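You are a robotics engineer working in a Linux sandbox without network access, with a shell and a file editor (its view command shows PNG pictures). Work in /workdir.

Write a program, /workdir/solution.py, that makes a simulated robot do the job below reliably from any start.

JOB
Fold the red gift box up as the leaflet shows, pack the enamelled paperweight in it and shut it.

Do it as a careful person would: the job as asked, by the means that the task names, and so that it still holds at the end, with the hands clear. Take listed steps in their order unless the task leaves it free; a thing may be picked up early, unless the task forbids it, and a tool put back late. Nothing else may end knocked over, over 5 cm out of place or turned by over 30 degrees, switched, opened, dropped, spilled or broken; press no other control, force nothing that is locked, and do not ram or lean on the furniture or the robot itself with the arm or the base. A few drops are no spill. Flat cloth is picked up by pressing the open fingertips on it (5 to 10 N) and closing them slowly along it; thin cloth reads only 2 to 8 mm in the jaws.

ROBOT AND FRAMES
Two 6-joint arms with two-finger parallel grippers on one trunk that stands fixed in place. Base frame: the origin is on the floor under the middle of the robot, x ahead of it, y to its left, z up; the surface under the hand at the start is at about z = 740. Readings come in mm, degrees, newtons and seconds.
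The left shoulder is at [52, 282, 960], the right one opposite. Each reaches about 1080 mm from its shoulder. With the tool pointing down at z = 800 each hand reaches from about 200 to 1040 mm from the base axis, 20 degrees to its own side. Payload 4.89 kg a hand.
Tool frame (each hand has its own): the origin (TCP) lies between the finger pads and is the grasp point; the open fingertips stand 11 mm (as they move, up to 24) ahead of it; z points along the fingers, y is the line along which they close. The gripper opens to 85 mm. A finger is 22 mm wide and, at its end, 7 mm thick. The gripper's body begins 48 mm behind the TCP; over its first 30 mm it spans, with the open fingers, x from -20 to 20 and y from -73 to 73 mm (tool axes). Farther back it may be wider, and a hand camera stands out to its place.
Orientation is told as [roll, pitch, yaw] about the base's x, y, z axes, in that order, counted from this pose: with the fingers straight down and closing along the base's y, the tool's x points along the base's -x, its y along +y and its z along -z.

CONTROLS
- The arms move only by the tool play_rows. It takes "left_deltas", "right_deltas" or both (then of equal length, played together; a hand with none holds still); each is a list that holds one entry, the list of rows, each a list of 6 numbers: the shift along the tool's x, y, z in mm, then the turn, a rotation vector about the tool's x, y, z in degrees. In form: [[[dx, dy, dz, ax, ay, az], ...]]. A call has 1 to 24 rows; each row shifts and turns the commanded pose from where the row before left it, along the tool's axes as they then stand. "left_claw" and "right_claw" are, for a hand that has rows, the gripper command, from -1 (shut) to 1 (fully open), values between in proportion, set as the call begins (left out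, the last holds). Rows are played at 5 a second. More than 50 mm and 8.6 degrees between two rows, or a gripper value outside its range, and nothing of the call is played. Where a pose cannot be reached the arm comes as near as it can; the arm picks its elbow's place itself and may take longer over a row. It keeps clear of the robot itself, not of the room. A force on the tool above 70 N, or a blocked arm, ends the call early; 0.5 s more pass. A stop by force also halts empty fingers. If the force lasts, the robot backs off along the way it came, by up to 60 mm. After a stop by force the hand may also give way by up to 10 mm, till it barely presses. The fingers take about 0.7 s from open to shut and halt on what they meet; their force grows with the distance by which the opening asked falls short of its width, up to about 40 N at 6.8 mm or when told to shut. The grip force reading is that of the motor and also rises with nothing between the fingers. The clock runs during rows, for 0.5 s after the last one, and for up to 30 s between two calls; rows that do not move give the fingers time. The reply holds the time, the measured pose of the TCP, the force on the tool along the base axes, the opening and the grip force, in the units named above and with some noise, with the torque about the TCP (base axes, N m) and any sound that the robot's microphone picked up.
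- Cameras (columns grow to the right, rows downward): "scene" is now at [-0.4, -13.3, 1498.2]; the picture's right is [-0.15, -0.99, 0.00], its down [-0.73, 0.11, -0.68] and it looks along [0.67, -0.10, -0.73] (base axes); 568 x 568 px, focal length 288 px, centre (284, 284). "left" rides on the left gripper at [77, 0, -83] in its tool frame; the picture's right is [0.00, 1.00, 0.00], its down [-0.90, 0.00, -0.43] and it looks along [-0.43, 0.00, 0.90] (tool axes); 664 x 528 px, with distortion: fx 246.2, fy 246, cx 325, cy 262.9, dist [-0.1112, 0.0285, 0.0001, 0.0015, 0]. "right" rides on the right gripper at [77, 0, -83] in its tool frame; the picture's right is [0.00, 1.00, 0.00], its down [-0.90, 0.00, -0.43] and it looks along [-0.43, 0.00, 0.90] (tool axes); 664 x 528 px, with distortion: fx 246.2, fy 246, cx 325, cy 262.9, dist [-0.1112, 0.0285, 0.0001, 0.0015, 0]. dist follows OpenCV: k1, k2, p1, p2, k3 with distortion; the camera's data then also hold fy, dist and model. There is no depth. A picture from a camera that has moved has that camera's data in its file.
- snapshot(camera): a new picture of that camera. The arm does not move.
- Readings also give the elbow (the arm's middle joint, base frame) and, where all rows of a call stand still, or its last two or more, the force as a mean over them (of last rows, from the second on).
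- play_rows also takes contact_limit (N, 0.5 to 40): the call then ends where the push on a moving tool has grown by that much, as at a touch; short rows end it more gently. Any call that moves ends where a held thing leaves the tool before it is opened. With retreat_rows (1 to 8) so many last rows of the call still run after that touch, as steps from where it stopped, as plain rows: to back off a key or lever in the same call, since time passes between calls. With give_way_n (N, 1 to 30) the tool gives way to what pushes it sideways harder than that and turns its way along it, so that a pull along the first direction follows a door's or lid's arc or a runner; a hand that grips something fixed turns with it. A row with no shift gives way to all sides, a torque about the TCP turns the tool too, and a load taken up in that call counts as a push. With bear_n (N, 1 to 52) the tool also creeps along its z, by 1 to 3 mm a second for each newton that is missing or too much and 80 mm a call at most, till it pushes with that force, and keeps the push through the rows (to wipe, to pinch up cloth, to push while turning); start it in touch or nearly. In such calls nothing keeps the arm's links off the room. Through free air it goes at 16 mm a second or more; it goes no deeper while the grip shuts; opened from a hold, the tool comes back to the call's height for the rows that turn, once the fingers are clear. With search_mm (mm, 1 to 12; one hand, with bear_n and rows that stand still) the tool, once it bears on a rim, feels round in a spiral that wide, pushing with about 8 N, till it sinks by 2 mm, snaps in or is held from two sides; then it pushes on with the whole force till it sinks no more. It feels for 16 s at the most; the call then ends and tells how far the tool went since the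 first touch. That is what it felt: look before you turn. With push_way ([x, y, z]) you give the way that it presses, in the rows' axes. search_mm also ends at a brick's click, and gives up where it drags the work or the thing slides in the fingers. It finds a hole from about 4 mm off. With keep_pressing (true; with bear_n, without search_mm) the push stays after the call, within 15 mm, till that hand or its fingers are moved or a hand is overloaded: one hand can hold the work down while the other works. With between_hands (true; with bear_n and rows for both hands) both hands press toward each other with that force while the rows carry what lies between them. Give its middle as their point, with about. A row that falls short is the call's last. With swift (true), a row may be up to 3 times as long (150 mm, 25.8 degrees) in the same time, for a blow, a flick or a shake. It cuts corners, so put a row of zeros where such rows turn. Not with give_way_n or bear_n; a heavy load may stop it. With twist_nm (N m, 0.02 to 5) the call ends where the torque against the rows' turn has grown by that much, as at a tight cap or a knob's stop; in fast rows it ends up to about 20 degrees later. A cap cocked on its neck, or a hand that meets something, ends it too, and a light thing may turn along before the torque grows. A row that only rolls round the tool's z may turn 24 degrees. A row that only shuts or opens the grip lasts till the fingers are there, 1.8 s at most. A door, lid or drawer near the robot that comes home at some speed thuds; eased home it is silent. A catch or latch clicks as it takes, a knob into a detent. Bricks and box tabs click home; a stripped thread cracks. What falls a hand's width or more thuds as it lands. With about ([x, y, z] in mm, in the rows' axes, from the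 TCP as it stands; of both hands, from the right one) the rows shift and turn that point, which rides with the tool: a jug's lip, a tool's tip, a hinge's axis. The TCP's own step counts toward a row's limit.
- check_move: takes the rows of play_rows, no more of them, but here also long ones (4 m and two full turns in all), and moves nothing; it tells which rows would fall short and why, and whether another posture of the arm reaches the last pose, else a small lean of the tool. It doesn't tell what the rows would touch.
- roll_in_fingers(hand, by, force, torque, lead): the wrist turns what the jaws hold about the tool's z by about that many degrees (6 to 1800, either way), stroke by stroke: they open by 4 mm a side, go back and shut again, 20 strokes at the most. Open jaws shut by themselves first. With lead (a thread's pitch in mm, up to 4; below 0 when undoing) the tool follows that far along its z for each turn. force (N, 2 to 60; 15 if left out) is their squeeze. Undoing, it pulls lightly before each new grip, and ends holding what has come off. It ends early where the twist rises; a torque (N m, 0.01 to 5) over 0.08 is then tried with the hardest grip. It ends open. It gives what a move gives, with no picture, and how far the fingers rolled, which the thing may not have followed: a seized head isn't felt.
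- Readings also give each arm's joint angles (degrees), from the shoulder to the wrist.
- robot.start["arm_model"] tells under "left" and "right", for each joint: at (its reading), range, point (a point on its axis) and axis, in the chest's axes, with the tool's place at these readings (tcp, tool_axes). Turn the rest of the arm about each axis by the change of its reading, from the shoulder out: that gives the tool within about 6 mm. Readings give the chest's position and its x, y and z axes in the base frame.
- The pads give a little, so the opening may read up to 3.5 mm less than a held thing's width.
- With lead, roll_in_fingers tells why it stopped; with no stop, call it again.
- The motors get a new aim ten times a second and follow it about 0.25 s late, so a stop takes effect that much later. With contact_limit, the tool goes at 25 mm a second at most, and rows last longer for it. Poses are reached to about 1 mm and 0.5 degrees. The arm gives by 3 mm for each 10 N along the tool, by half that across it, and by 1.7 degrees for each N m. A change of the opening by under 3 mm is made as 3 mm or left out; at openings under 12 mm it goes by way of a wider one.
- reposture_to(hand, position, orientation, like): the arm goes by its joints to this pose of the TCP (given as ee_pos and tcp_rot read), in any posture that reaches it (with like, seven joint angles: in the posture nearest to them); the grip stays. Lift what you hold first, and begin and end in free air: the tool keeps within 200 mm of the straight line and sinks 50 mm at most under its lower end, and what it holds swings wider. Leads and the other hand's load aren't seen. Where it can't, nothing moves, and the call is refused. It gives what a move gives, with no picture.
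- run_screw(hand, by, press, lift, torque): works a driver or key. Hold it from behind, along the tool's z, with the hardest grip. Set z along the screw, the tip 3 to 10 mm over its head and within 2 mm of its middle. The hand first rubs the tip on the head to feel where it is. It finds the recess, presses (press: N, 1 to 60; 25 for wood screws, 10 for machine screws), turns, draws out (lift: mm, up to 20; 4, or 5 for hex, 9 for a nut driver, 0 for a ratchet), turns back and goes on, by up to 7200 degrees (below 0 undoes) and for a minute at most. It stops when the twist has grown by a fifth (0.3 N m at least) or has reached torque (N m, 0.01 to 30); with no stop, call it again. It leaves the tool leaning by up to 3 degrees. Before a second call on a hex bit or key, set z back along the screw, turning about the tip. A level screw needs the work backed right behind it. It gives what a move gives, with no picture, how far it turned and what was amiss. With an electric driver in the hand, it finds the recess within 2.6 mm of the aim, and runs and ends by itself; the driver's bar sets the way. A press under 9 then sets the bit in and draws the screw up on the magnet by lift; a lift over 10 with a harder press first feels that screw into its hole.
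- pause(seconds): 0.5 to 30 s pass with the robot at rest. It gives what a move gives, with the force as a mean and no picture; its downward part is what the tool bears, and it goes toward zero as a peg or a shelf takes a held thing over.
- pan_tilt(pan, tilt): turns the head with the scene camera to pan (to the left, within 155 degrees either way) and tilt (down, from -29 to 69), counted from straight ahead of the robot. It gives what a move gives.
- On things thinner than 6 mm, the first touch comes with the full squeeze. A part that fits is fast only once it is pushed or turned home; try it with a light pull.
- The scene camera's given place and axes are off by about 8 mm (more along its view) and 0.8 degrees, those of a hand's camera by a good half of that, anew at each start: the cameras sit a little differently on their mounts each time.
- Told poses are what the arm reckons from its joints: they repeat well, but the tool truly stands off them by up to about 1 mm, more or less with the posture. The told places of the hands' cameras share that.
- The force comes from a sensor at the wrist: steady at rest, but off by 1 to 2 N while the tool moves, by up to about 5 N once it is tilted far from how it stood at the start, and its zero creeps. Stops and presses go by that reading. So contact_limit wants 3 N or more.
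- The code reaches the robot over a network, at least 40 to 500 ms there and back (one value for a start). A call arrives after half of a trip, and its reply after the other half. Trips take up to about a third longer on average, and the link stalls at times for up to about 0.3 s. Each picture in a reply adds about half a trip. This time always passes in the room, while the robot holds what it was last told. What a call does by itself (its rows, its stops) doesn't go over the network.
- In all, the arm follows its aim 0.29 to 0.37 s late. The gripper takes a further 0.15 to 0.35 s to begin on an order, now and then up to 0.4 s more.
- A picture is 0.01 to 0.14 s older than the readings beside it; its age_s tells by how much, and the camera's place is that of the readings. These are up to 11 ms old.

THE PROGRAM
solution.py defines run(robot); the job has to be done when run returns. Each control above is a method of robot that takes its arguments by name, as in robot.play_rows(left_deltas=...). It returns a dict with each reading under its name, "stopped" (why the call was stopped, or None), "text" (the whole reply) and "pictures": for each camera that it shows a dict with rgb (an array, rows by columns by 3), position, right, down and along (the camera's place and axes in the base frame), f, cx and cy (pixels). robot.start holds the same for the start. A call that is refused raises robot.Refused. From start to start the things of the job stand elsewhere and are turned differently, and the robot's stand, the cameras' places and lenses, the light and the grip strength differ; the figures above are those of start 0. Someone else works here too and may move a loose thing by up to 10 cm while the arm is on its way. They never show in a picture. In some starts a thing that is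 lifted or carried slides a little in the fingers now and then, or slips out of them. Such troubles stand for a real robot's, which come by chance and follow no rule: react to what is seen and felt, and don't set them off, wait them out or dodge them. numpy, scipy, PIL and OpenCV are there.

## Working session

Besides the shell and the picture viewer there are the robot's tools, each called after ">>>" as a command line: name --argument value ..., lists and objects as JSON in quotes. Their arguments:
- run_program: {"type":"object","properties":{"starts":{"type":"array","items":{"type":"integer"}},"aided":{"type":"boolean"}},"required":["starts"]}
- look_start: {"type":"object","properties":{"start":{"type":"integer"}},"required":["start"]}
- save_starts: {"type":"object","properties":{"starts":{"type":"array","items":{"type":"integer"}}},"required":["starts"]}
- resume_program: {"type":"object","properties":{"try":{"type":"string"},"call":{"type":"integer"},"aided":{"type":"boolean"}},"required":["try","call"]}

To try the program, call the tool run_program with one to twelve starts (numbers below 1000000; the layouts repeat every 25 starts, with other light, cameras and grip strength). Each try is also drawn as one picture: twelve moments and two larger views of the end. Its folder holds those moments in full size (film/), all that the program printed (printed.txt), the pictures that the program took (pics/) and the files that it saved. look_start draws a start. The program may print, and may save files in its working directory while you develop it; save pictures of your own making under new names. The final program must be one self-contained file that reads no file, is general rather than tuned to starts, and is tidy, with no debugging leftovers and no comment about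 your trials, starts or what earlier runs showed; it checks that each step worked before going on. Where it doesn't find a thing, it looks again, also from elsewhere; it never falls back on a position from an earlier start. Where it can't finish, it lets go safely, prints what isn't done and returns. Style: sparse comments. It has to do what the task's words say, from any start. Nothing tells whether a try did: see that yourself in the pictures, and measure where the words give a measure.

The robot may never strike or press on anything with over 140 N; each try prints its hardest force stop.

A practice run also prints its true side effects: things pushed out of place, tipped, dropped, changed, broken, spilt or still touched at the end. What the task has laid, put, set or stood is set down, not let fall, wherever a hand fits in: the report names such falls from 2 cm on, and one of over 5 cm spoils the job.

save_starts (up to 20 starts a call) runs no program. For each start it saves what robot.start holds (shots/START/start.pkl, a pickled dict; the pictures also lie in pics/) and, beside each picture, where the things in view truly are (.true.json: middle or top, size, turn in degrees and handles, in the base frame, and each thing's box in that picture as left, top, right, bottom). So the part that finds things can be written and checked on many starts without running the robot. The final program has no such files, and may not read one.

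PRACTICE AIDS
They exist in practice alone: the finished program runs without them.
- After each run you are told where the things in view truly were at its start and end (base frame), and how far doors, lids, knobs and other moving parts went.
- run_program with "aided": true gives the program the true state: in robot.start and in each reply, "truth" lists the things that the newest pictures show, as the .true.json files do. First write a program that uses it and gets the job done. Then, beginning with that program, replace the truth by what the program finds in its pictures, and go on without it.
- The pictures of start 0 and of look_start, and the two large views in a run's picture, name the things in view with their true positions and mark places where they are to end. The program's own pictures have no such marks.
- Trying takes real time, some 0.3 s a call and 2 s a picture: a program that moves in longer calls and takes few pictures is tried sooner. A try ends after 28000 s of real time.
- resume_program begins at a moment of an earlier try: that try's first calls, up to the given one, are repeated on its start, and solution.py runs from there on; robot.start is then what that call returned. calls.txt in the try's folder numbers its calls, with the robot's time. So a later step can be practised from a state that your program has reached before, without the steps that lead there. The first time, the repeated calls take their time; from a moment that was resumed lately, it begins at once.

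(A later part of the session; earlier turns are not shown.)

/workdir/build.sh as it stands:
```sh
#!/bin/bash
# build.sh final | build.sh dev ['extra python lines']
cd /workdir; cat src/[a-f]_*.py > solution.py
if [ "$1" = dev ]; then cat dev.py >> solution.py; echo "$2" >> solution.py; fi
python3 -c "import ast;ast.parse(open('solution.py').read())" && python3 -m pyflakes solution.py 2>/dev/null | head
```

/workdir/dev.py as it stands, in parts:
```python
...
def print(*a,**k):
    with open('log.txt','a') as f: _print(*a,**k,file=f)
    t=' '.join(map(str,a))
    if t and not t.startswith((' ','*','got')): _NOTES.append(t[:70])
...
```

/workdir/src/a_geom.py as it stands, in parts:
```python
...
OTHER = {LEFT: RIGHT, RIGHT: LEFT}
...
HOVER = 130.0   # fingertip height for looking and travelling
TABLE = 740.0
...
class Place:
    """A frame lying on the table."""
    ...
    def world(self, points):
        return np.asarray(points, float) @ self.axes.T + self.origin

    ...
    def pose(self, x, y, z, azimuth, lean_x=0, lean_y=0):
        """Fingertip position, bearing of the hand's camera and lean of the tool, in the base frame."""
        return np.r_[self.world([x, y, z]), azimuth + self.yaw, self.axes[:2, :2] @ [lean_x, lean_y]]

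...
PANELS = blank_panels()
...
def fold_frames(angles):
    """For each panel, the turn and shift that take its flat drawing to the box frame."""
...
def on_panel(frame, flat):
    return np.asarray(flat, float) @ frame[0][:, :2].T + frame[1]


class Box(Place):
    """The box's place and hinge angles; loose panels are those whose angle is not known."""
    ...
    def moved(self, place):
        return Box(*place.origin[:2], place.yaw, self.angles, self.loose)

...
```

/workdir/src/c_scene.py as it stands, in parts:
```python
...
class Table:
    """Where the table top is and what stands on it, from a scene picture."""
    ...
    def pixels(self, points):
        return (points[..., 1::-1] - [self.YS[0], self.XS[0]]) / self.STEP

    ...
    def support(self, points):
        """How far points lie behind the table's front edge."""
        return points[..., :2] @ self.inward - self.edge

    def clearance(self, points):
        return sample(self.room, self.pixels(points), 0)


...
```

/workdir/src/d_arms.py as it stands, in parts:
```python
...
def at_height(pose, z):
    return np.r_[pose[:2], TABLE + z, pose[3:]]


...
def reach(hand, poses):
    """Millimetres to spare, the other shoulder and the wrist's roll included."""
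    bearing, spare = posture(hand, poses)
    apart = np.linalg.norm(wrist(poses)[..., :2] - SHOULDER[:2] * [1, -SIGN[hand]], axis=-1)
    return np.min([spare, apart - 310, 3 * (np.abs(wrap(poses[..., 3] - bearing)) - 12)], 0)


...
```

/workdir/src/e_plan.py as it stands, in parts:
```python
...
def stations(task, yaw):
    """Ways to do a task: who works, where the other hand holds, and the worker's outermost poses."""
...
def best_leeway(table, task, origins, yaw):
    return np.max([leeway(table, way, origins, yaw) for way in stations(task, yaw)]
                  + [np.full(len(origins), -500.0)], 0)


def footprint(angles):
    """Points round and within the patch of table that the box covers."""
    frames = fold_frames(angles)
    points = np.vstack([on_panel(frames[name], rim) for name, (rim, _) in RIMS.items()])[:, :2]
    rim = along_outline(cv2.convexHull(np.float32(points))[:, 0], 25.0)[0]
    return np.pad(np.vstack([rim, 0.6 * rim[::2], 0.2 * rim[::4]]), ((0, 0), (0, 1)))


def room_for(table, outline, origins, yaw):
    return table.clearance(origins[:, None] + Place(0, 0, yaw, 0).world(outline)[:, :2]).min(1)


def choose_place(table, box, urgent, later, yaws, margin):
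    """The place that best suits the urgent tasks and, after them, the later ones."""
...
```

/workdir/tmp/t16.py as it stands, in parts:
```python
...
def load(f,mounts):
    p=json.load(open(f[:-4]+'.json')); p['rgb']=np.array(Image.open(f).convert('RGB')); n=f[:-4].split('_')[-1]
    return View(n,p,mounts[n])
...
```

View /workdir/tmp/b.png

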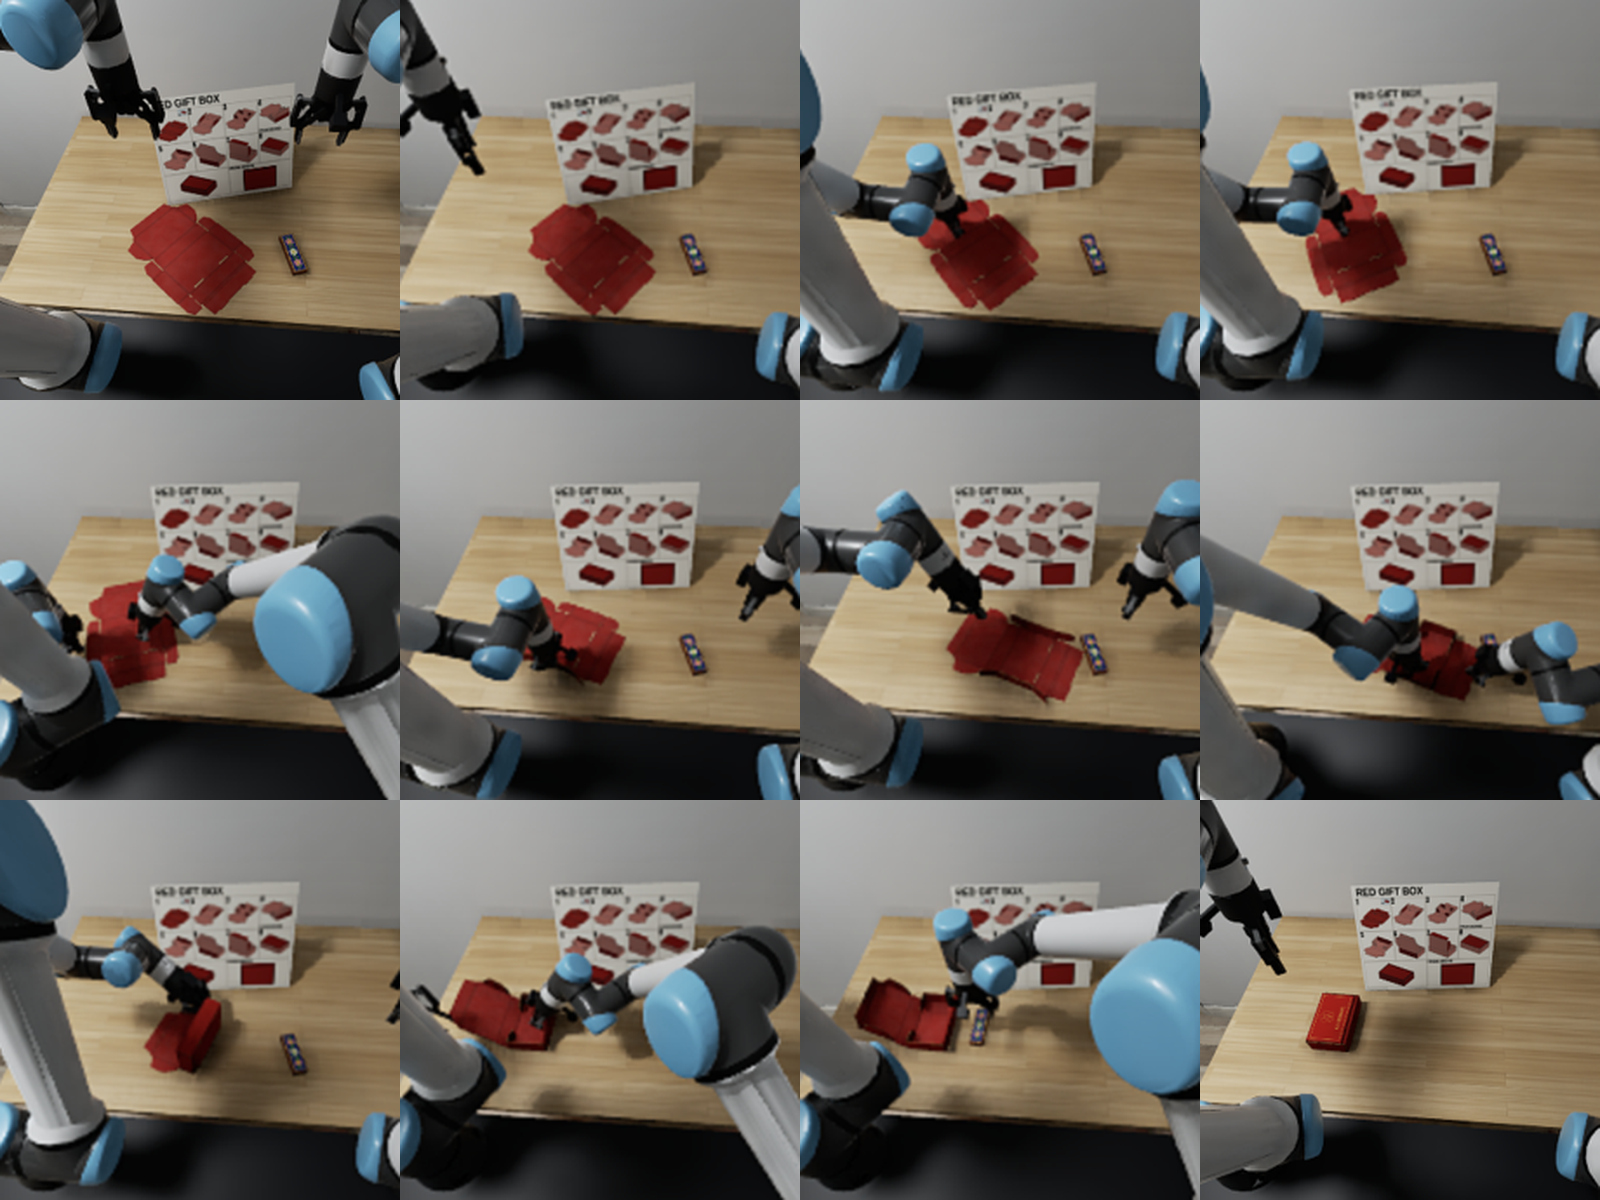

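View /workdir/tmp/a.png

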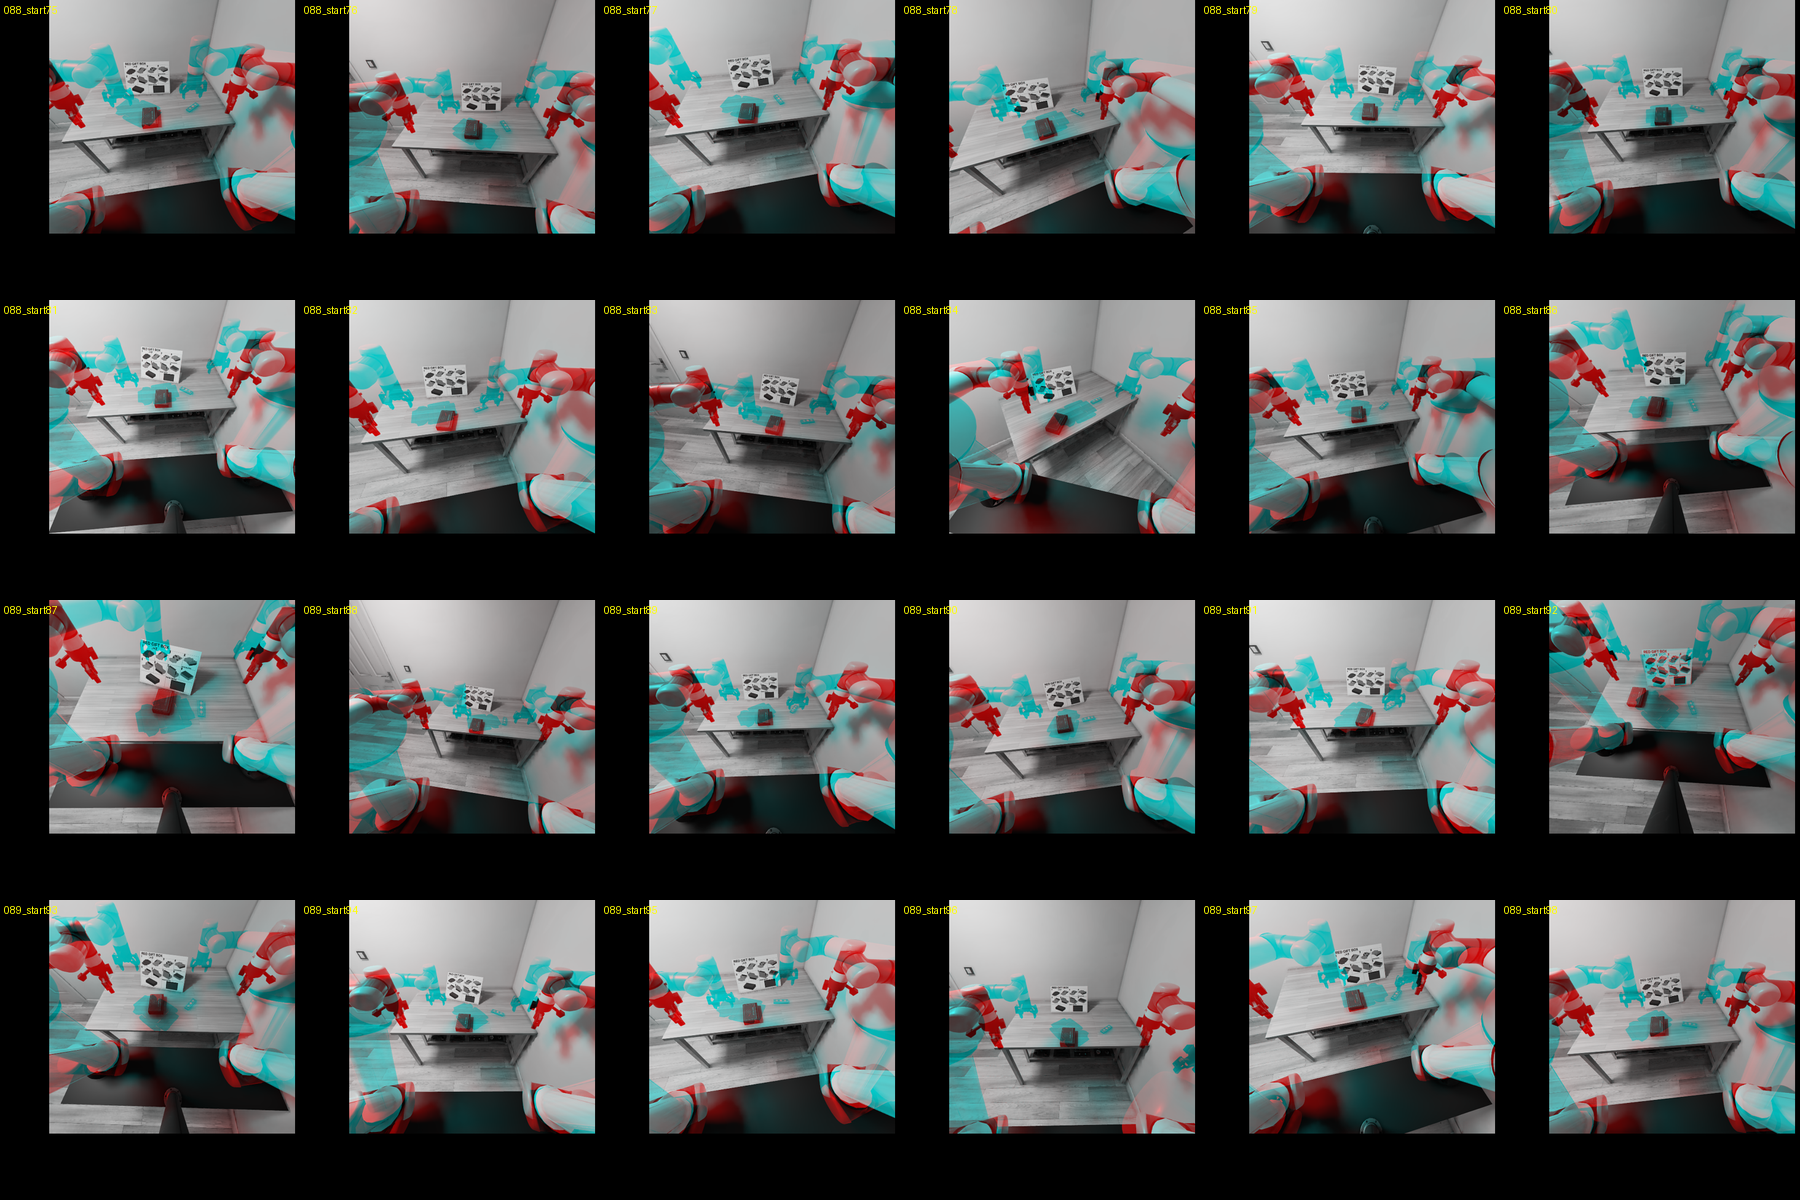

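```bash
cd /workdir && cp -r src old/src_093 && ls runs | grep -E "start(17|42|67|92|117|11|12|36|37|62|86|87|111|112)$" | tr '\n' ' '; for d in $(ls -d runs/*start17 runs/*start67 2>/dev/null); do echo $d; grep -a "slide\|carry\|^got\|\* find\|\* side" $d/log.txt 2>/dev/null | cut -c1-150; done; ls shots | tr '\n' ' '; ls tmp/*.py | tr '\n' ' '; cat util.py | head -30
```

```text
003_start17 012_start11 013_start11 014_start11 015_start11 016_start11 017_start11 018_start11 019_start11 020_start11 021_start11 022_start11 023_start11 024_start11 025_start11 026_start11 027_start11 028_start11 029_start11 030_start11 031_start11 032_start11 033_start11 034_start11 036_start11 041_start12 042_start12 043_start12 043_start17 049_start17 050_start17 051_start17 053_start17 055_start17 070_start11 070_start12 071_start12 073_start12 074_start36 075_start37 076_start37 077_start37 078_start37 080_start62 080_start67 081_start62 082_start62 083_start62 084_start62 088_start86 089_start87 089_start92 091_start111 091_start112 091_start117 092_start112 093_start112 runs/003_start17
runs/043_start17
* find [0.0-43] box[361. 123.]-38 est  | true 
* side- [43.4-65] box[361. 123.]-38 est  | true 
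* side- [76.7-99] box[361. 123.]-38 est  | true 
* side- [109.9-133] box[361. 123.]-38 est  | true 
* side- [143.3-164] box[361. 123.]-38 est  | true 
* side- [174.7-196] box[361. 123.]-38 est  | true 
runs/049_start17
runs/050_start17
runs/051_start17
* find [0.0-43] box[361. 123.]-38 est  | true 
   slide [361. 123.]-38 -> [392. -80.]-38       @23 l [-155.2  290.9  149.6] F[-0.4 -0.1  0. ] w85 
got [371.  63.]-35
* side- [43.0-83] box[371.  63.]-35 est  | true 
* side- [94.2-115] box[371.  63.]-35 est  | true 
* side- [125.6-180] box[372.  63.]-35 est s-=90 | true s-=89 fe-=-20 be-=-20
   carry [372.  63.]-35 -> [368.  60.]-15       @96 l [-145.   296.   149.4] F[-0.4 -0.  -0.3] w0 
got [370.  60.]-15
* side+ [180.1-259] box[368.  60.]-15 est s+=86 | true s+=87 fe+=-13 be+=-13 s-=89 fe-=-20 be-=-20
runs/053_start17
* find [0.0-45] box[361. 123.]-38 est  | true 
   slide [361. 123.]-38 -> [368.  30.]-38       @23 l [-154.4  291.4  150. ] F[-0.7  0.1  0.1] w85 
got [366.  62.]-36
* side- [44.7-118] box[367.  63.]-36 est s-=90 | true s-=89 fe-=-21 be-=-21
   carry [367.  63.]-36 -> [376.  40.]-20       @60 l [-147.5  294.9  148.9] F[-0.3 -0.1 -0.3] w0 
got [377.  39.]-20
* side+ [117.5-197] box[376.  39.]-20 est s+=87 | true s+=87 fe+=-13 be+=-13 s-=89 fe-=-20 be-=-20
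   carry [378.  41.]-20 -> [472. 340.]0       @224 l [-73.3 325.5 200.1] F[-0.   0.3 -0.1] w85 
got [451. 283.]0
runs/055_start17
* find [0.0-45] box[361. 123.]-38 est  | true 
   slide [361. 123.]-38 -> [368.  30.]-38       @32 l [-146.8  297.9  149.6] F[-0.6 -0.1  0.3] w85 
got [366.  63.]-36
* side- [44.8-121] box[367.  64.]-36 est s-=92 | true s-=90 fe-=-25 be-=-25
   carry [367.  64.]-36 -> [376.  40.]-20       @75 l [-161.9  333.8  151.2] F[-0.3 -0.2 -0.4] w0 
got [377.  39.]-20
* side+ [120.6-207] box[376.  40.]-20 est s+=87 | true s+=87 fe+=-13 be+=-13 s-=89 fe-=-25 be-=-25
   carry [380.  41.]-20 -> [472. 340.]0       @279 l [-183.5  649.9  201.7] F[-0.1  0.5  0.2] w85 
got [471. 340.]-0
runs/080_start67
0 1 10 11 12 13 14 15 16 17 18 19 2 20 21 22 23 24 3 4 5 6 7 8 9 tmp/col.py tmp/drop.py tmp/e1.py tmp/e10.py tmp/e11.py tmp/e2.py tmp/e3.py tmp/e4.py tmp/e5.py tmp/e6.py tmp/e7.py tmp/e8.py tmp/e9.py tmp/ed.py tmp/ends.py tmp/fault.py tmp/fault2.py tmp/leaf.py tmp/lifts.py tmp/ov.py tmp/p_fw.py tmp/p_s.py tmp/replay_find.py tmp/t1.py tmp/t10.py tmp/t11.py tmp/t12.py tmp/t13.py tmp/t14.py tmp/t15.py tmp/t16.py tmp/t17.py tmp/t18.py tmp/t19.py tmp/t2.py tmp/t20.py tmp/t3.py tmp/t4.py tmp/t5.py tmp/t6.py tmp/t7.py tmp/t8.py tmp/t8_old.py tmp/t9.py tmp/t_ang.py tmp/top.py tmp/x.py import json,cv2,numpy as np
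def load(f):
    c=json.load(open(f.replace('.png','.json')));c={k:(np.array(v) if isinstance(v,list) else v) for k,v in c.items()}
    c['rgb']=cv2.imread(f)[...,::-1].copy();return c
def proj(c,P):
    d=P-c['position'];z=d@c['along'];x=d@c['right']/z;y=d@c['down']/z
    if 'dist' in c:
        k1,k2,p1,p2,k3=c['dist'];r=x*x+y*y;g=1+k1*r+k2*r*r+k3*r**3
        x,y=x*g+2*p1*x*y+p2*(r+2*x*x),y*g+p1*(r+2*y*y)+2*p2*x*y
    return np.stack([c['f']*x+c['cx'],c.get('fy',c['f'])*y+c['cy']],-1)
def rect(c,o,yaw,z,xr,yr,s):
    X,Y=np.meshgrid(np.arange(xr[0],xr[1],1/s),np.arange(yr[1],yr[0],-1/s));a=np.radians(yaw)
    P=np.stack([o[0]+X*np.cos(a)-Y*np.sin(a),o[1]+X*np.sin(a)+Y*np.cos(a),X*0+z],-1)
    uv=proj(c,P).astype(np.float32)
    return cv2.remap(c['rgb'],uv[...,0],uv[...,1],cv2.INTER_CUBIC)
```

```bash
cd /workdir && cat src/a_geom.py
```

```text
"""Fold the red gift box, pack the paperweight in it and shut the lid."""
import re
from collections import namedtuple
from contextlib import suppress

import cv2
import numpy as np
from scipy.optimize import least_squares
from scipy.spatial.transform import Rotation

LEFT, RIGHT = 'left', 'right'
OTHER = {LEFT: RIGHT, RIGHT: LEFT}
SIGN = {LEFT: 1, RIGHT: -1}
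TIP = 24.0      # shut fingertips ahead of the TCP
CARD = 2.7      # thickness of the card
HOVER = 130.0   # fingertip height for looking and travelling
TABLE = 740.0
BEAM = 185.0    # the robot's own frame reaches this far ahead
ASIDE = 370.0   # the hands park this far from the robot's middle
WALL = -420.0   # a wrist farther right than this may bring its forearm against the wall


class Trouble(Exception):
    """A step did not go as it should."""


class NoRoom(Trouble):
    """A hand could not get to its work."""


class OutOfReach(NoRoom):
    """An arm fell short of a pose."""


def cs(degrees):
    return np.cos(np.radians(degrees)), np.sin(np.radians(degrees))


def wrap(degrees, low=-180.0):
    return (degrees - low) % 360.0 + low


def turn(vector):
    """Rotation matrix of a rotation vector in degrees."""
    return Rotation.from_rotvec(np.asarray(vector, float), degrees=True).as_matrix()


def grid_of(xs, ys):
    return np.stack(np.meshgrid(xs, ys), -1).reshape(-1, 2)


class Place:
    """A frame lying on the table."""

    def __init__(self, x, y, yaw, z):
        self.origin = np.array([x, y, z], float)
        self.yaw = yaw
        self.axes = turn([0, 0, yaw])

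    def world(self, points):
        return np.asarray(points, float) @ self.axes.T + self.origin

    def local(self, points):
        return (np.asarray(points, float) - self.origin) @ self.axes

    def child(self, x, y, yaw):
        return Place(*self.world([x, y, 0])[:2], self.yaw + yaw, self.origin[2])

    def pose(self, x, y, z, azimuth, lean_x=0, lean_y=0):
        """Fingertip position, bearing of the hand's camera and lean of the tool, in the base frame."""
        return np.r_[self.world([x, y, z]), azimuth + self.yaw, self.axes[:2, :2] @ [lean_x, lean_y]]

    def gap(self, other):
        """Roughly how far a point at the rim moves from this place to the other."""
        return np.linalg.norm(self.origin - other.origin) + 2 * abs(wrap(self.yaw - other.yaw))


def mirrored(half):
    return half + [(-x, y) for x, y in reversed(half)]


def blank_panels():
    """Parent, hinge (x, y, outward bearing) and outline of each panel; +y points to the lid."""
    panels = {
        'base': (None, None, mirrored([(91.5, -56.5), (91.5, 56.5)])),
        'front wall': ('base', (0, -56.5, -90), mirrored([(93, -101), (93, -55.2)])),
        'wall top': ('front wall', (0, -99.6, -90), mirrored([(88.5, -107.7), (88.5, -98.2)])),
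        'inner wall': ('wall top', (0, -106.4, -90), mirrored(
            [(33, -147.5), (35, -151), (66, -151), (68, -147.5), (86, -147.5), (88.3, -106.4)])),
        'back wall': ('base', (0, 56.5, 90), mirrored([(91.7, 55.2), (91.7, 101)])),
        'lid': ('back wall', (0, 99.6, 90), mirrored([(87.5, 98.2), (87.5, 203)])),
        'flap': ('lid', (0, 203, 90), mirrored([(82, 203), (70.5, 238.5)])),
    }
    for s, end in ((1, '+'), (-1, '-')):
        def outline(*points):
            return [(s * x, y) for x, y in points][::s]
        out = 90 - 90 * s
        panels['side' + end] = ('base', (s * 91.5, 0, out), outline(
            (91.5, -53.8), (134.7, -53.8), (134.7, 53.8), (91.5, 53.8)))
        panels['front ear' + end] = ('side' + end, (s * 114, -53.3, -90), outline(
            (94.7, -109.5), (123, -109.5), (133, -91), (133, -53.3), (94.7, -53.3)))
        panels['back ear' + end] = ('side' + end, (s * 114, 53.3, 90), outline(
            (94.7, 53.3), (133, 53.3), (133, 84), (124, 103), (94.7, 103)))
        panels['wing' + end] = ('lid', (s * 87, 164, out), outline(
            (87, 106), (99, 112), (109, 121), (117, 132), (122.5, 145), (122.5, 183), (87, 196.5)))
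    return panels


PANELS = blank_panels()
ENDS = {'+': 1, '-': -1}
CUT_EDGES = {'flap': [(-66, 238.5), (66, 238.5)]}
for end, s in ENDS.items():
    CUT_EDGES.update({'side' + end: [(s * 134.7, -48), (s * 134.7, 48)],
                      'front ear' + end: [(s * 133, -68), (s * 133, -91), (s * 124, -108)],
                      'back ear' + end: [(s * 133, 66), (s * 133, 84), (s * 125, 101)],
                      'wing' + end: [(s * 90, 195.4), (s * 121, 183.6)]})


def along_outline(outline, spacing):
    """Points on an outline and their outward normals."""
    points, normals = [], []
    corners = np.array(outline, float)
    for a, b in zip(corners, np.roll(corners, -1, 0)):
        length = np.linalg.norm(b - a)
        count = int(np.ceil(length / spacing))
        points += [a + (b - a) * (k + 0.5) / count for k in range(count)]
        normals += [np.array([b[1] - a[1], a[0] - b[0]]) / length] * count
    return np.array(points), np.array(normals)


def fold_frames(angles):
    """For each panel, the turn and shift that take its flat drawing to the box frame."""
    frames = {'base': (np.eye(3), np.array([0, 0, CARD / 2]))}
    for name, (parent, hinge, _) in PANELS.items():
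        if parent:
            c, s = cs(hinge[2])
            bend = turn(np.array([s, -c, 0]) * angles.get(name, 0.0))
            point = np.array([hinge[0], hinge[1], 0.0])
            axes, shift = frames[parent]
            frames[name] = (axes @ bend, shift + axes @ (point - bend @ point))
    return frames


def on_panel(frame, flat):
    return np.asarray(flat, float) @ frame[0][:, :2].T + frame[1]


class Box(Place):
    """The box's place and hinge angles; loose panels are those whose angle is not known."""

    def __init__(self, x, y, yaw, angles=(), loose=()):
        super().__init__(x, y, wrap(yaw), TABLE)
        self.angles, self.loose = dict(angles), set(loose)

    def known(self, name):
        return name is None or (name not in self.loose and self.known(PANELS[name][0]))

    def moved(self, place):
        return Box(*place.origin[:2], place.yaw, self.angles, self.loose)

    def bent(self, angles):
        return Box(*self.origin[:2], self.yaw, {**self.angles, **angles}, self.loose)


class Weight(Place):
    """The paperweight's place and how it lies."""

    FACES = {'upright': (34, 22), 'upside down': (44, 22), 'on edge': (22, 42)}  # width and height of what shows

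    def __init__(self, x, y, yaw, z, lie):
        super().__init__(x, y, yaw, z)
        self.lie = lie


RIMS = {name: along_outline(panel[2], 6.0) for name, panel in PANELS.items()}
```

```bash
cd /workdir && ./build.sh dev "STOP_AFTER='side+'
_ch=_changes
def _changes():
    l=_T.get('box leaflet'); s=''
    if l and (np.linalg.norm(np.subtract(l['centre'],_LAST.get('l',0)))>2): _LAST['l']=l['centre']; s=f' LEAF{np.round(l[\"centre\"])}{l[\"yaw\"]:.0f}'
    return _ch()+s"; python3 -c "
import json;d=json.load(open('shots/17/pics/000_scene.true.json'));d=d['things'] if isinstance(d,dict) else d
for x in d:
    if 'leaflet' in x['name'] or 'paperw' in x['name']: print(x)"
```

```text
{'name': 'enamelled paperweight', 'centre': [399.0, -149.0, 751.0], 'size': [130.0, 42.0, 22.0], 'yaw': 18.0, 'tilt': 0, 'foot_top_z': [740.0, 762.0], 'box': [324, 300, 352, 342]}
{'name': 'box leaflet', 'centre': [703.0, 72.0, 873.0], 'size': [420.0, 193.0, 265.0], 'yaw': -75.0, 'tilt': 0, 'foot_top_z': [740.0, 1005.0], 'box': [202, 168, 336, 273]}
```

>>> run_program --starts '[117,92]' --aided true

```text
start 117: the program ran to its end; ended at 330 s after 170 calls; force stops 0; side effects: gift is still touched; picture: runs/094_start117/film.png
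truly, at the start (base frame, mm): red gift box middle [361.0, 124.0, 741.0], turned -38.0 degrees; enamelled paperweight middle [399.0, -149.0, 751.0], turned 18.0 degrees; red gift box inside top [362.0, 125.0, 743.0], turned -38.0 degrees; red gift box lid flap middle [497.0, 296.0, 741.0], turned to 0.0 degrees (shut 90.0, open 0.0); red gift box lid middle [455.0, 243.0, 741.0], turned to -0.0 degrees (shut 90.0, open 0.0); red gift box right lid wing middle [536.0, 181.0, 741.0], turned to 0.0 degrees (shut 90.0, open 0.0); red gift box back wall middle [409.0, 185.0, 741.0], turned to -0.0 degrees (shut 90.0, open 0.0); red gift box left lid wing middle [376.0, 308.0, 741.0], turned to 0.0 degrees (shut 90.0, open 0.0); box leaflet middle [703.0, 72.0, 873.0], turned -75.0 degrees; red gift box right back ear middle [497.0, 115.0, 741.0], turned to 0.0 degrees (shut 90.0, open 0.0); red gift box right front ear middle [399.0, -9.0, 741.0], turned to -0.0 degrees (shut 90.0, open 0.0); red gift box left back ear middle [320.0, 255.0, 741.0], turned to 0.0 degrees (shut 90.0, open 0.0); red gift box right side middle [449.0, 54.0, 741.0], turned to 0.0 degrees (shut 90.0, open 0.0); red gift box left side middle [272.0, 194.0, 741.0], turned to 0.0 degrees (shut 90.0, open 0.0); red gift box front wall middle [312.0, 63.0, 741.0], turned to -0.0 degrees (shut 90.0, open 0.0); red gift box wall top middle [297.0, 43.0, 741.0], turned to -0.0 degrees (shut 90.0, open 0.0)
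truly, at the end (base frame, mm): red gift box middle [373.0, 61.0, 741.0], turned -20.0 degrees; enamelled paperweight middle [399.0, -149.0, 751.0], turned 18.0 degrees; red gift box inside top [374.0, 63.0, 743.0], turned -20.0 degrees; red gift box left side middle [287.0, 93.0, 763.0], turned to 88.6 degrees (shut 90.0, open 0.0); red gift box front wall middle [346.0, -12.0, 742.0], turned to 0.2 degrees (shut 90.0, open 0.0); red gift box left front ear middle [251.0, 22.0, 763.0], turned to -19.1 degrees (shut 90.0, open 0.0); red gift box back wall middle [401.0, 134.0, 741.0], turned to 0.2 degrees (shut 90.0, open 0.0); red gift box left back ear middle [306.0, 167.0, 763.0], turned to -19.1 degrees (shut 90.0, open 0.0); red gift box wall top middle [338.0, -36.0, 742.0], turned to -0.0 degrees (shut 90.0, open 0.0); red gift box inner wall middle [329.0, -59.0, 742.0], turned to -0.0 degrees (shut 90.0, open 0.0); red gift box right side middle [460.0, 29.0, 763.0], turned to 87.2 degrees (shut 90.0, open 0.0); red gift box right back ear middle [492.0, 99.0, 763.0], turned to -13.0 degrees (shut 90.0, open 0.0); red gift box right front ear middle [438.0, -48.0, 763.0], turned to -13.0 degrees (shut 90.0, open 0.0); red gift box lid middle [426.0, 203.0, 742.0], turned to 0.1 degrees (shut 90.0, open 0.0); red gift box left lid wing middle [331.0, 241.0, 742.0], turned to 0.9 degrees (shut 90.0, open 0.0); red gift box right lid wing middle [523.0, 170.0, 742.0], turned to 0.4 degrees (shut 90.0, open 0.0)
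truly, parts that move: red gift box lid flap turns from 90 (shut) to 0 (open) degrees: 0 at the start, 0 to 0 on the way, 0 at the end; red gift box lid turns from 90 (shut) to 0 (open) degrees: -0 at the start, -0 to 0.2 on the way, 0.1 at the end; red gift box right lid wing turns from 90 (shut) to 0 (open) degrees: 0 at the start, 0 to 0.6 on the way, 0.4 at the end; red gift box back wall turns from 90 (shut) to 0 (open) degrees: -0 at the start, -0.3 to 0.2 on the way, 0.2 at the end; red gift box left lid wing turns from 90 (shut) to 0 (open) degrees: 0 at the start, 0 to 1 on the way, 0.9 at the end; red gift box right back ear turns from 90 (shut) to 0 (open) degrees: 0 at the start, -28 to 0.3 on the way, -13 at the end; red gift box right front ear turns from 90 (shut) to 0 (open) degrees: -0 at the start, -28.1 to 0.2 on the way, -13 at the end; red gift box left back ear turns from 90 (shut) to 0 (open) degrees: 0 at the start, -39.7 to 0.2 on the way, -19.1 at the end

s+=87 fe+=-13 be+=-13 s-=89 fe-=-19 be-=-19 w-=1

start 92: the program ran to its end; ended at 270 s after 163 calls; force stops 0; side effects: gift is still touched; picture: runs/094_start92/film.png
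truly, at the start (base frame, mm): red gift box middle [361.0, 124.0, 741.0], turned -38.0 degrees; enamelled paperweight middle [399.0, -149.0, 751.0], turned 18.0 degrees; red gift box inside top [362.0, 125.0, 743.0], turned -38.0 degrees; red gift box lid flap middle [497.0, 296.0, 741.0], turned to 0.0 degrees (shut 90.0, open 0.0); box leaflet middle [703.0, 72.0, 873.0], turned -75.0 degrees; red gift box right front ear middle [399.0, -9.0, 741.0], turned to -0.0 degrees (shut 90.0, open 0.0); red gift box right lid wing middle [536.0, 181.0, 741.0], turned to 0.0 degrees (shut 90.0, open 0.0); red gift box right side middle [449.0, 54.0, 741.0], turned to 0.0 degrees (shut 90.0, open 0.0); red gift box lid middle [455.0, 243.0, 741.0], turned to -0.0 degrees (shut 90.0, open 0.0); red gift box right back ear middle [497.0, 115.0, 741.0], turned to 0.0 degrees (shut 90.0, open 0.0); red gift box left lid wing middle [376.0, 308.0, 741.0], turned to 0.0 degrees (shut 90.0, open 0.0); red gift box back wall middle [409.0, 185.0, 741.0], turned to -0.0 degrees (shut 90.0, open 0.0); red gift box front wall middle [312.0, 63.0, 741.0], turned to -0.0 degrees (shut 90.0, open 0.0); red gift box wall top middle [297.0, 43.0, 741.0], turned to -0.0 degrees (shut 90.0, open 0.0); red gift box inner wall middle [281.0, 24.0, 741.0], turned to -0.0 degrees (shut 90.0, open 0.0)
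truly, at the end (base frame, mm): red gift box middle [373.0, 59.0, 741.0], turned -20.0 degrees; enamelled paperweight middle [399.0, -149.0, 751.0], turned 18.0 degrees; red gift box inside top [374.0, 61.0, 743.0], turned -20.0 degrees; red gift box left side middle [287.0, 91.0, 763.0], turned to 88.1 degrees (shut 90.0, open 0.0); red gift box front wall middle [346.0, -14.0, 742.0], turned to 0.0 degrees (shut 90.0, open 0.0); red gift box left front ear middle [252.0, 20.0, 763.0], turned to -17.9 degrees (shut 90.0, open 0.0); red gift box back wall middle [400.0, 133.0, 741.0], turned to 0.2 degrees (shut 90.0, open 0.0); red gift box left back ear middle [306.0, 165.0, 763.0], turned to -18.0 degrees (shut 90.0, open 0.0); red gift box wall top middle [338.0, -38.0, 742.0], turned to 0.0 degrees (shut 90.0, open 0.0); red gift box inner wall middle [329.0, -61.0, 742.0], turned to -0.0 degrees (shut 90.0, open 0.0); red gift box right side middle [460.0, 27.0, 763.0], turned to 87.0 degrees (shut 90.0, open 0.0); red gift box right back ear middle [492.0, 98.0, 762.0], turned to -13.0 degrees (shut 90.0, open 0.0); red gift box right front ear middle [438.0, -50.0, 763.0], turned to -13.0 degrees (shut 90.0, open 0.0); red gift box lid middle [425.0, 201.0, 742.0], turned to -0.0 degrees (shut 90.0, open 0.0); red gift box left lid wing middle [330.0, 239.0, 742.0], turned to 1.1 degrees (shut 90.0, open 0.0); red gift box right lid wing middle [522.0, 168.0, 742.0], turned to 0.5 degrees (shut 90.0, open 0.0)
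truly, parts that move: red gift box lid flap turns from 90 (shut) to 0 (open) degrees: 0 at the start, 0 to 0.2 on the way, 0.2 at the end; red gift box right front ear turns from 90 (shut) to 0 (open) degrees: -0 at the start, -27.9 to 0.1 on the way, -13 at the end; red gift box right lid wing turns from 90 (shut) to 0 (open) degrees: 0 at the start, 0 to 0.6 on the way, 0.5 at the end; red gift box right side turns from 90 (shut) to 0 (open) degrees: 0 at the start, 0 to 146.4 on the way, 87 at the end; red gift box lid turns from 90 (shut) to 0 (open) degrees: -0 at the start, -0 to 0.2 on the way, -0 at the end; red gift box right back ear turns from 90 (shut) to 0 (open) degrees: 0 at the start, -27.9 to 0.2 on the way, -13 at the end; red gift box left lid wing turns from 90 (shut) to 0 (open) degrees: 0 at the start, 0 to 1.2 on the way, 1.1 at the end; red gift box back wall turns from 90 (shut) to 0 (open) degrees: -0 at the start, -0.2 to 0.2 on the way, 0.2 at the end

s+=87 fe+=-13 be+=-13 s-=88 fe-=-18 be-=-18 w-=1
```

```bash
cd /workdir && for d in runs/094_start117 runs/094_start92; do echo $d; grep -a "slide\|carry\|^got\|\* \|LEAF" $d/log.txt | cut -c1-170; done; cat > tmp/map.py <<'EOF'
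import sys,glob,pickle; sys.path.insert(0,'.')
exec(''.join(open(f).read() for f in sorted(glob.glob('src/[a-f]_*.py'))))
np.set_printoptions(precision=1,suppress=True,linewidth=200)
def state(f):
    st=pickle.load(open(f,'rb')); t=Table.__new__(Table); t.__dict__.update(st['table'])
    return t,Box(*st['box'],st['angles'],st['loose']),st
def draw(t,boxes,pts=(),room=None):
    room=t.room if room is None else room
    im=np.uint8(np.dstack([np.where(room<0,60,np.where(room<20,200,255))]*3))
    grid=np.stack(np.meshgrid(t.XS,t.YS,indexing='ij'),-1); im[t.support(grid)<0]//=2
    im=cv2.resize(im,None,fx=4,fy=4,interpolation=cv2.INTER_NEAREST)
    for b,c in boxes:
        fr=fold_frames(b.angles)
        for n,p in PANELS.items(): cv2.polylines(im,[np.int32(t.pixels(b.world(on_panel(fr[n],p[2])))*4)],True,c,1)
    for P,c in pts: cv2.polylines(im,[np.int32(t.pixels(np.array(P,float))*4)],False,c,2)
    return im[::-1,::-1][350:,250:1150]
if __name__=='__main__':
    t,b,st=state(glob.glob('runs/094_start117/state_side-*')[0])
    a=np.radians(-75); L=[np.array([703,72])+k*210*np.array([np.cos(a),np.sin(a)])-96*np.array([-np.sin(a),np.cos(a)]) for k in(-1,1)]
    g=choose_place(t,b,['side-'],[],[b.yaw],2); print(g.origin,L)
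    for p in (b,g): print(best_leeway(t,'side-',p.origin[None,:2],p.yaw),best_leeway(t,'side+',p.origin[None,:2],p.yaw),room_for(t,footprint({}),p.origin[None,:2],p.yaw))
    cv2.imwrite('tmp/a.png',draw(t,[(b,(0,0,255)),(b.moved(g),(0,160,0))],[(L,(255,0,0))]))
EOF
python3 tmp/map.py
```

```text
runs/094_start117
      @8 l [-71.6 101.6 129.6] F[0.6 0.1 0.6] w85 pw[ 399. -149.  751.] LEAF[703.  72. 873.]-75
* find [0.0-52] box[361. 123.]-38 est  | true 
   slide [361. 123.]-38 -> [472. 370.]-38       @34 l [ -6.9  68.4 129.8] F[-0.1  0.1  0. ] w0 
got [368. 182.]-49
   slide [368. 182.]-49 -> [464. 370.]-49       @45 l [ -9.4  67.9 129.2] F[ 0.3  0.2 -0.2] w0 
got [376. 226.]-56
   slide [376. 226.]-56 -> [448. 370.]-56       @56 l [-11.9  66.3 129.4] F[ 0.1 -0.1  0.3] w0 
got [382. 265.]-62
   slide [382. 265.]-62 -> [440. 370.]-62       @67 l [-13.1  64.8 129.5] F[ 0.2 -0.1  0.2] w0 
got [390. 303.]-68
   slide [390. 303.]-68 -> [432. 370.]-68       @78 l [-14.7  64.4 129.4] F[0.3 0.3 0.1] w0 
got [413. 343.]-71
* side- [52.1-208] box[414. 344.]-71 est s-=90 | true s-=89 fe-=-19 be-=-19 w-=1
   carry [414. 344.]-71 -> [376.  60.]-20       @120 r [ 25.5  -2.1 129.8] F[ 0.4 -0.   0.1] w0 
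got [374.  59.]-20
* side+ [208.4-329] box[373.  60.]-20 est s+=87 | true s+=87 fe+=-13 be+=-13 s-=89 fe-=-19 be-=-19 w-=1
runs/094_start92
      @8 l [-72.5 101.3 130.3] F[1.5 0.1 0.6] w85 pw[ 399. -149.  751.] LEAF[703.  72. 873.]-75
* find [0.0-42] box[361. 124.]-38 est  | true 
   slide [361. 124.]-38 -> [472. 370.]-38       @34 l [ -6.9  67.8 129.9] F[ 0.1 -0.1  0.1] w0 
got [370. 179.]-48
   slide [370. 179.]-48 -> [464. 370.]-48       @45 l [ -9.2  67.4 129.6] F[ 0.4 -0.5  0. ] w0 
got [377. 225.]-55
   slide [377. 225.]-55 -> [448. 370.]-55       @56 l [-12.5  66.4 130.6] F[ 0.5 -0.1 -0.2] w0 
got [389. 273.]-63
   slide [389. 273.]-63 -> [440. 370.]-63       @67 l [-14.8  64.  129.3] F[ 0.2  0.2 -0.2] w0 
got [398. 311.]-69
   slide [398. 311.]-69 -> [440. 370.]-69       @78 l [-14.3  64.3 130.2] F[ 0.2 -0.2 -0.9] w0 
got [424. 350.]-72
* side- [41.9-172] box[425. 351.]-72 est s-=90 | true s-=88 fe-=-18 be-=-18 w-=1
   carry [425. 351.]-72 -> [376.  60.]-20       @120 r [ 23.9  -0.9 130. ] F[ 0.1 -1.3  0.9] w0 
got [374.  59.]-20
* side+ [172.5-270] box[374.  60.]-20 est s+=86 | true s+=87 fe+=-13 be+=-13 s-=88 fe-=-18 be-=-18 w-=1
[472. 370. 740.] [array([555.9, 250. ]), array([ 664.6, -155.7])]
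[-15.6] [-500.] [0.]
[11.1] [-500.] [18.1]
```

View /workdir/tmp/a.png

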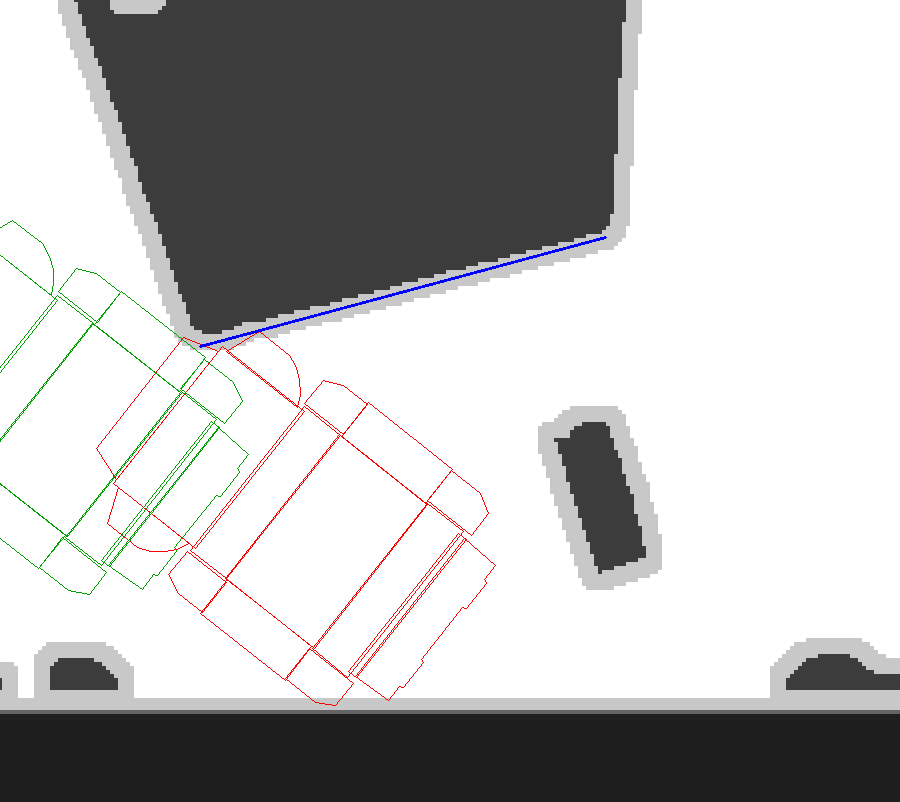

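```bash
cd /workdir && cat > tmp/m2.py <<'EOF'
import sys; sys.path.insert(0,'tmp')
from map import *
t,b,st=state(glob.glob('runs/094_start117/state_side-*')[0])
ys=np.arange(200,-61,-20.)
print('   ',ys.astype(int))
for x in range(320,420,12):
    o=np.c_[np.full(len(ys),x),ys]
    print(x,best_leeway(t,'side-',o,b.yaw).round().astype(int),room_for(t,footprint({}),o,b.yaw).round().astype(int))
for w in stations('side-',b.yaw): print(w)
for o in ([361,123],[368,30],[368,60]):
  for w in stations('side-',b.yaw):
    place=Place(*o,b.yaw,TABLE)
    for hand,spot in [(w.worker,s) for s in w.spots]+[(OTHER[w.worker],w.hold)]:
        p=place.pose(*spot); print(o,hand,p,reach(hand,p).round(),reach(hand,at_height(p,HOVER)).round(),t.clearance(p[None]),t.support(p).round())
EOF
python3 tmp/m2.py
```

```text
    [200 180 160 140 120 100  80  60  40  20   0 -20 -40 -60]
320 [-103  -90  -75  -58  -40  -22   -5   -5   -5   -5   -5   -5   -5   -5] [-31 -31 -31 -31 -31 -31 -31 -31 -31 -31 -31 -31 -31 -31]
332 [-95 -81 -66 -50 -32 -15   3   7   7   7   7   7   7   7] [-19 -19 -19 -19 -19 -19 -19 -19 -19 -19 -22 -24 -25 -28]
344 [-85 -72 -57 -41 -24  -7  10  19  19  19  19  19  19  19] [ -7  -7  -7  -7  -7  -7  -7  -7  -7  -7 -26 -28 -25 -24]
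356 [-75 -62 -48 -32 -16   1  18  31  31  31  31  31  31  31] [  9   5   4   7   7   8   9   9   9 -10 -27 -26 -25 -21]
368 [-64 -52 -38 -23  -7   9  25  41  43  43  43  43  43  31] [  4  -8 -10  -7  -6  -6   0   8   7 -14 -29 -23 -17 -25]
380 [-53 -41 -28 -14   1  17  32  48  55  55  55  55  47  27] [ -6 -17 -21 -18 -18 -17 -13  -8  -3 -18 -28 -18  -9 -29]
392 [-42 -31 -18  -4  11  25  40  55  67  67  67  62  43  24] [-15 -26 -32 -29 -28 -29 -24 -18 -14 -22 -26 -14 -13 -28]
404 [-31 -20  -7   6  20  34  48  63  78  79  78  58  39  21] [-26 -31 -40 -39 -39 -37 -35 -30 -26 -24 -25 -18 -17 -27]
416 [-19  -9   3  16  29  42  56  71  86  91  75  55  35  17] [-32 -36 -45 -50 -47 -46 -45 -42 -37 -32 -27 -24 -21 -28]
Station(worker='left', hold=(25, 0, 0, np.float64(-33.00117018966213), np.float64(21.80514555041384), np.float64(-14.161060254277132)), spots=[(-152, 0, 0, 180), (-70, 0, 12, 180)])
[361, 123] left [242.  217.5 740.  141.5   0.    0. ] -15.0 -13.0 [58.] 50.0
[361, 123] left [306.2 166.5 752.  141.5   0.    0. ] 68.0 68.0 [122.1] 114.0
[361, 123] right [380.6 107.5 740.  -71.5   8.3 -24.7] 244.0 244.0 [196.6] 189.0
[368, 30] left [249.  124.5 740.  141.5   0.    0. ] 66.0 66.0 [65.] 57.0
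[368, 30] left [313.2  73.5 752.  141.5   0.    0. ] 144.0 144.0 [129.1] 121.0
[368, 30] right [387.6  14.5 740.  -71.5   8.3 -24.7] 203.0 203.0 [138.4] 196.0
[368, 60] left [249.  154.5 740.  141.5   0.    0. ] 41.0 41.0 [65.] 57.0
[368, 60] left [313.2 103.5 752.  141.5   0.    0. ] 120.0 120.0 [129.1] 121.0
[368, 60] right [387.6  44.5 740.  -71.5   8.3 -24.7] 223.0 223.0 [166.8] 196.0
```

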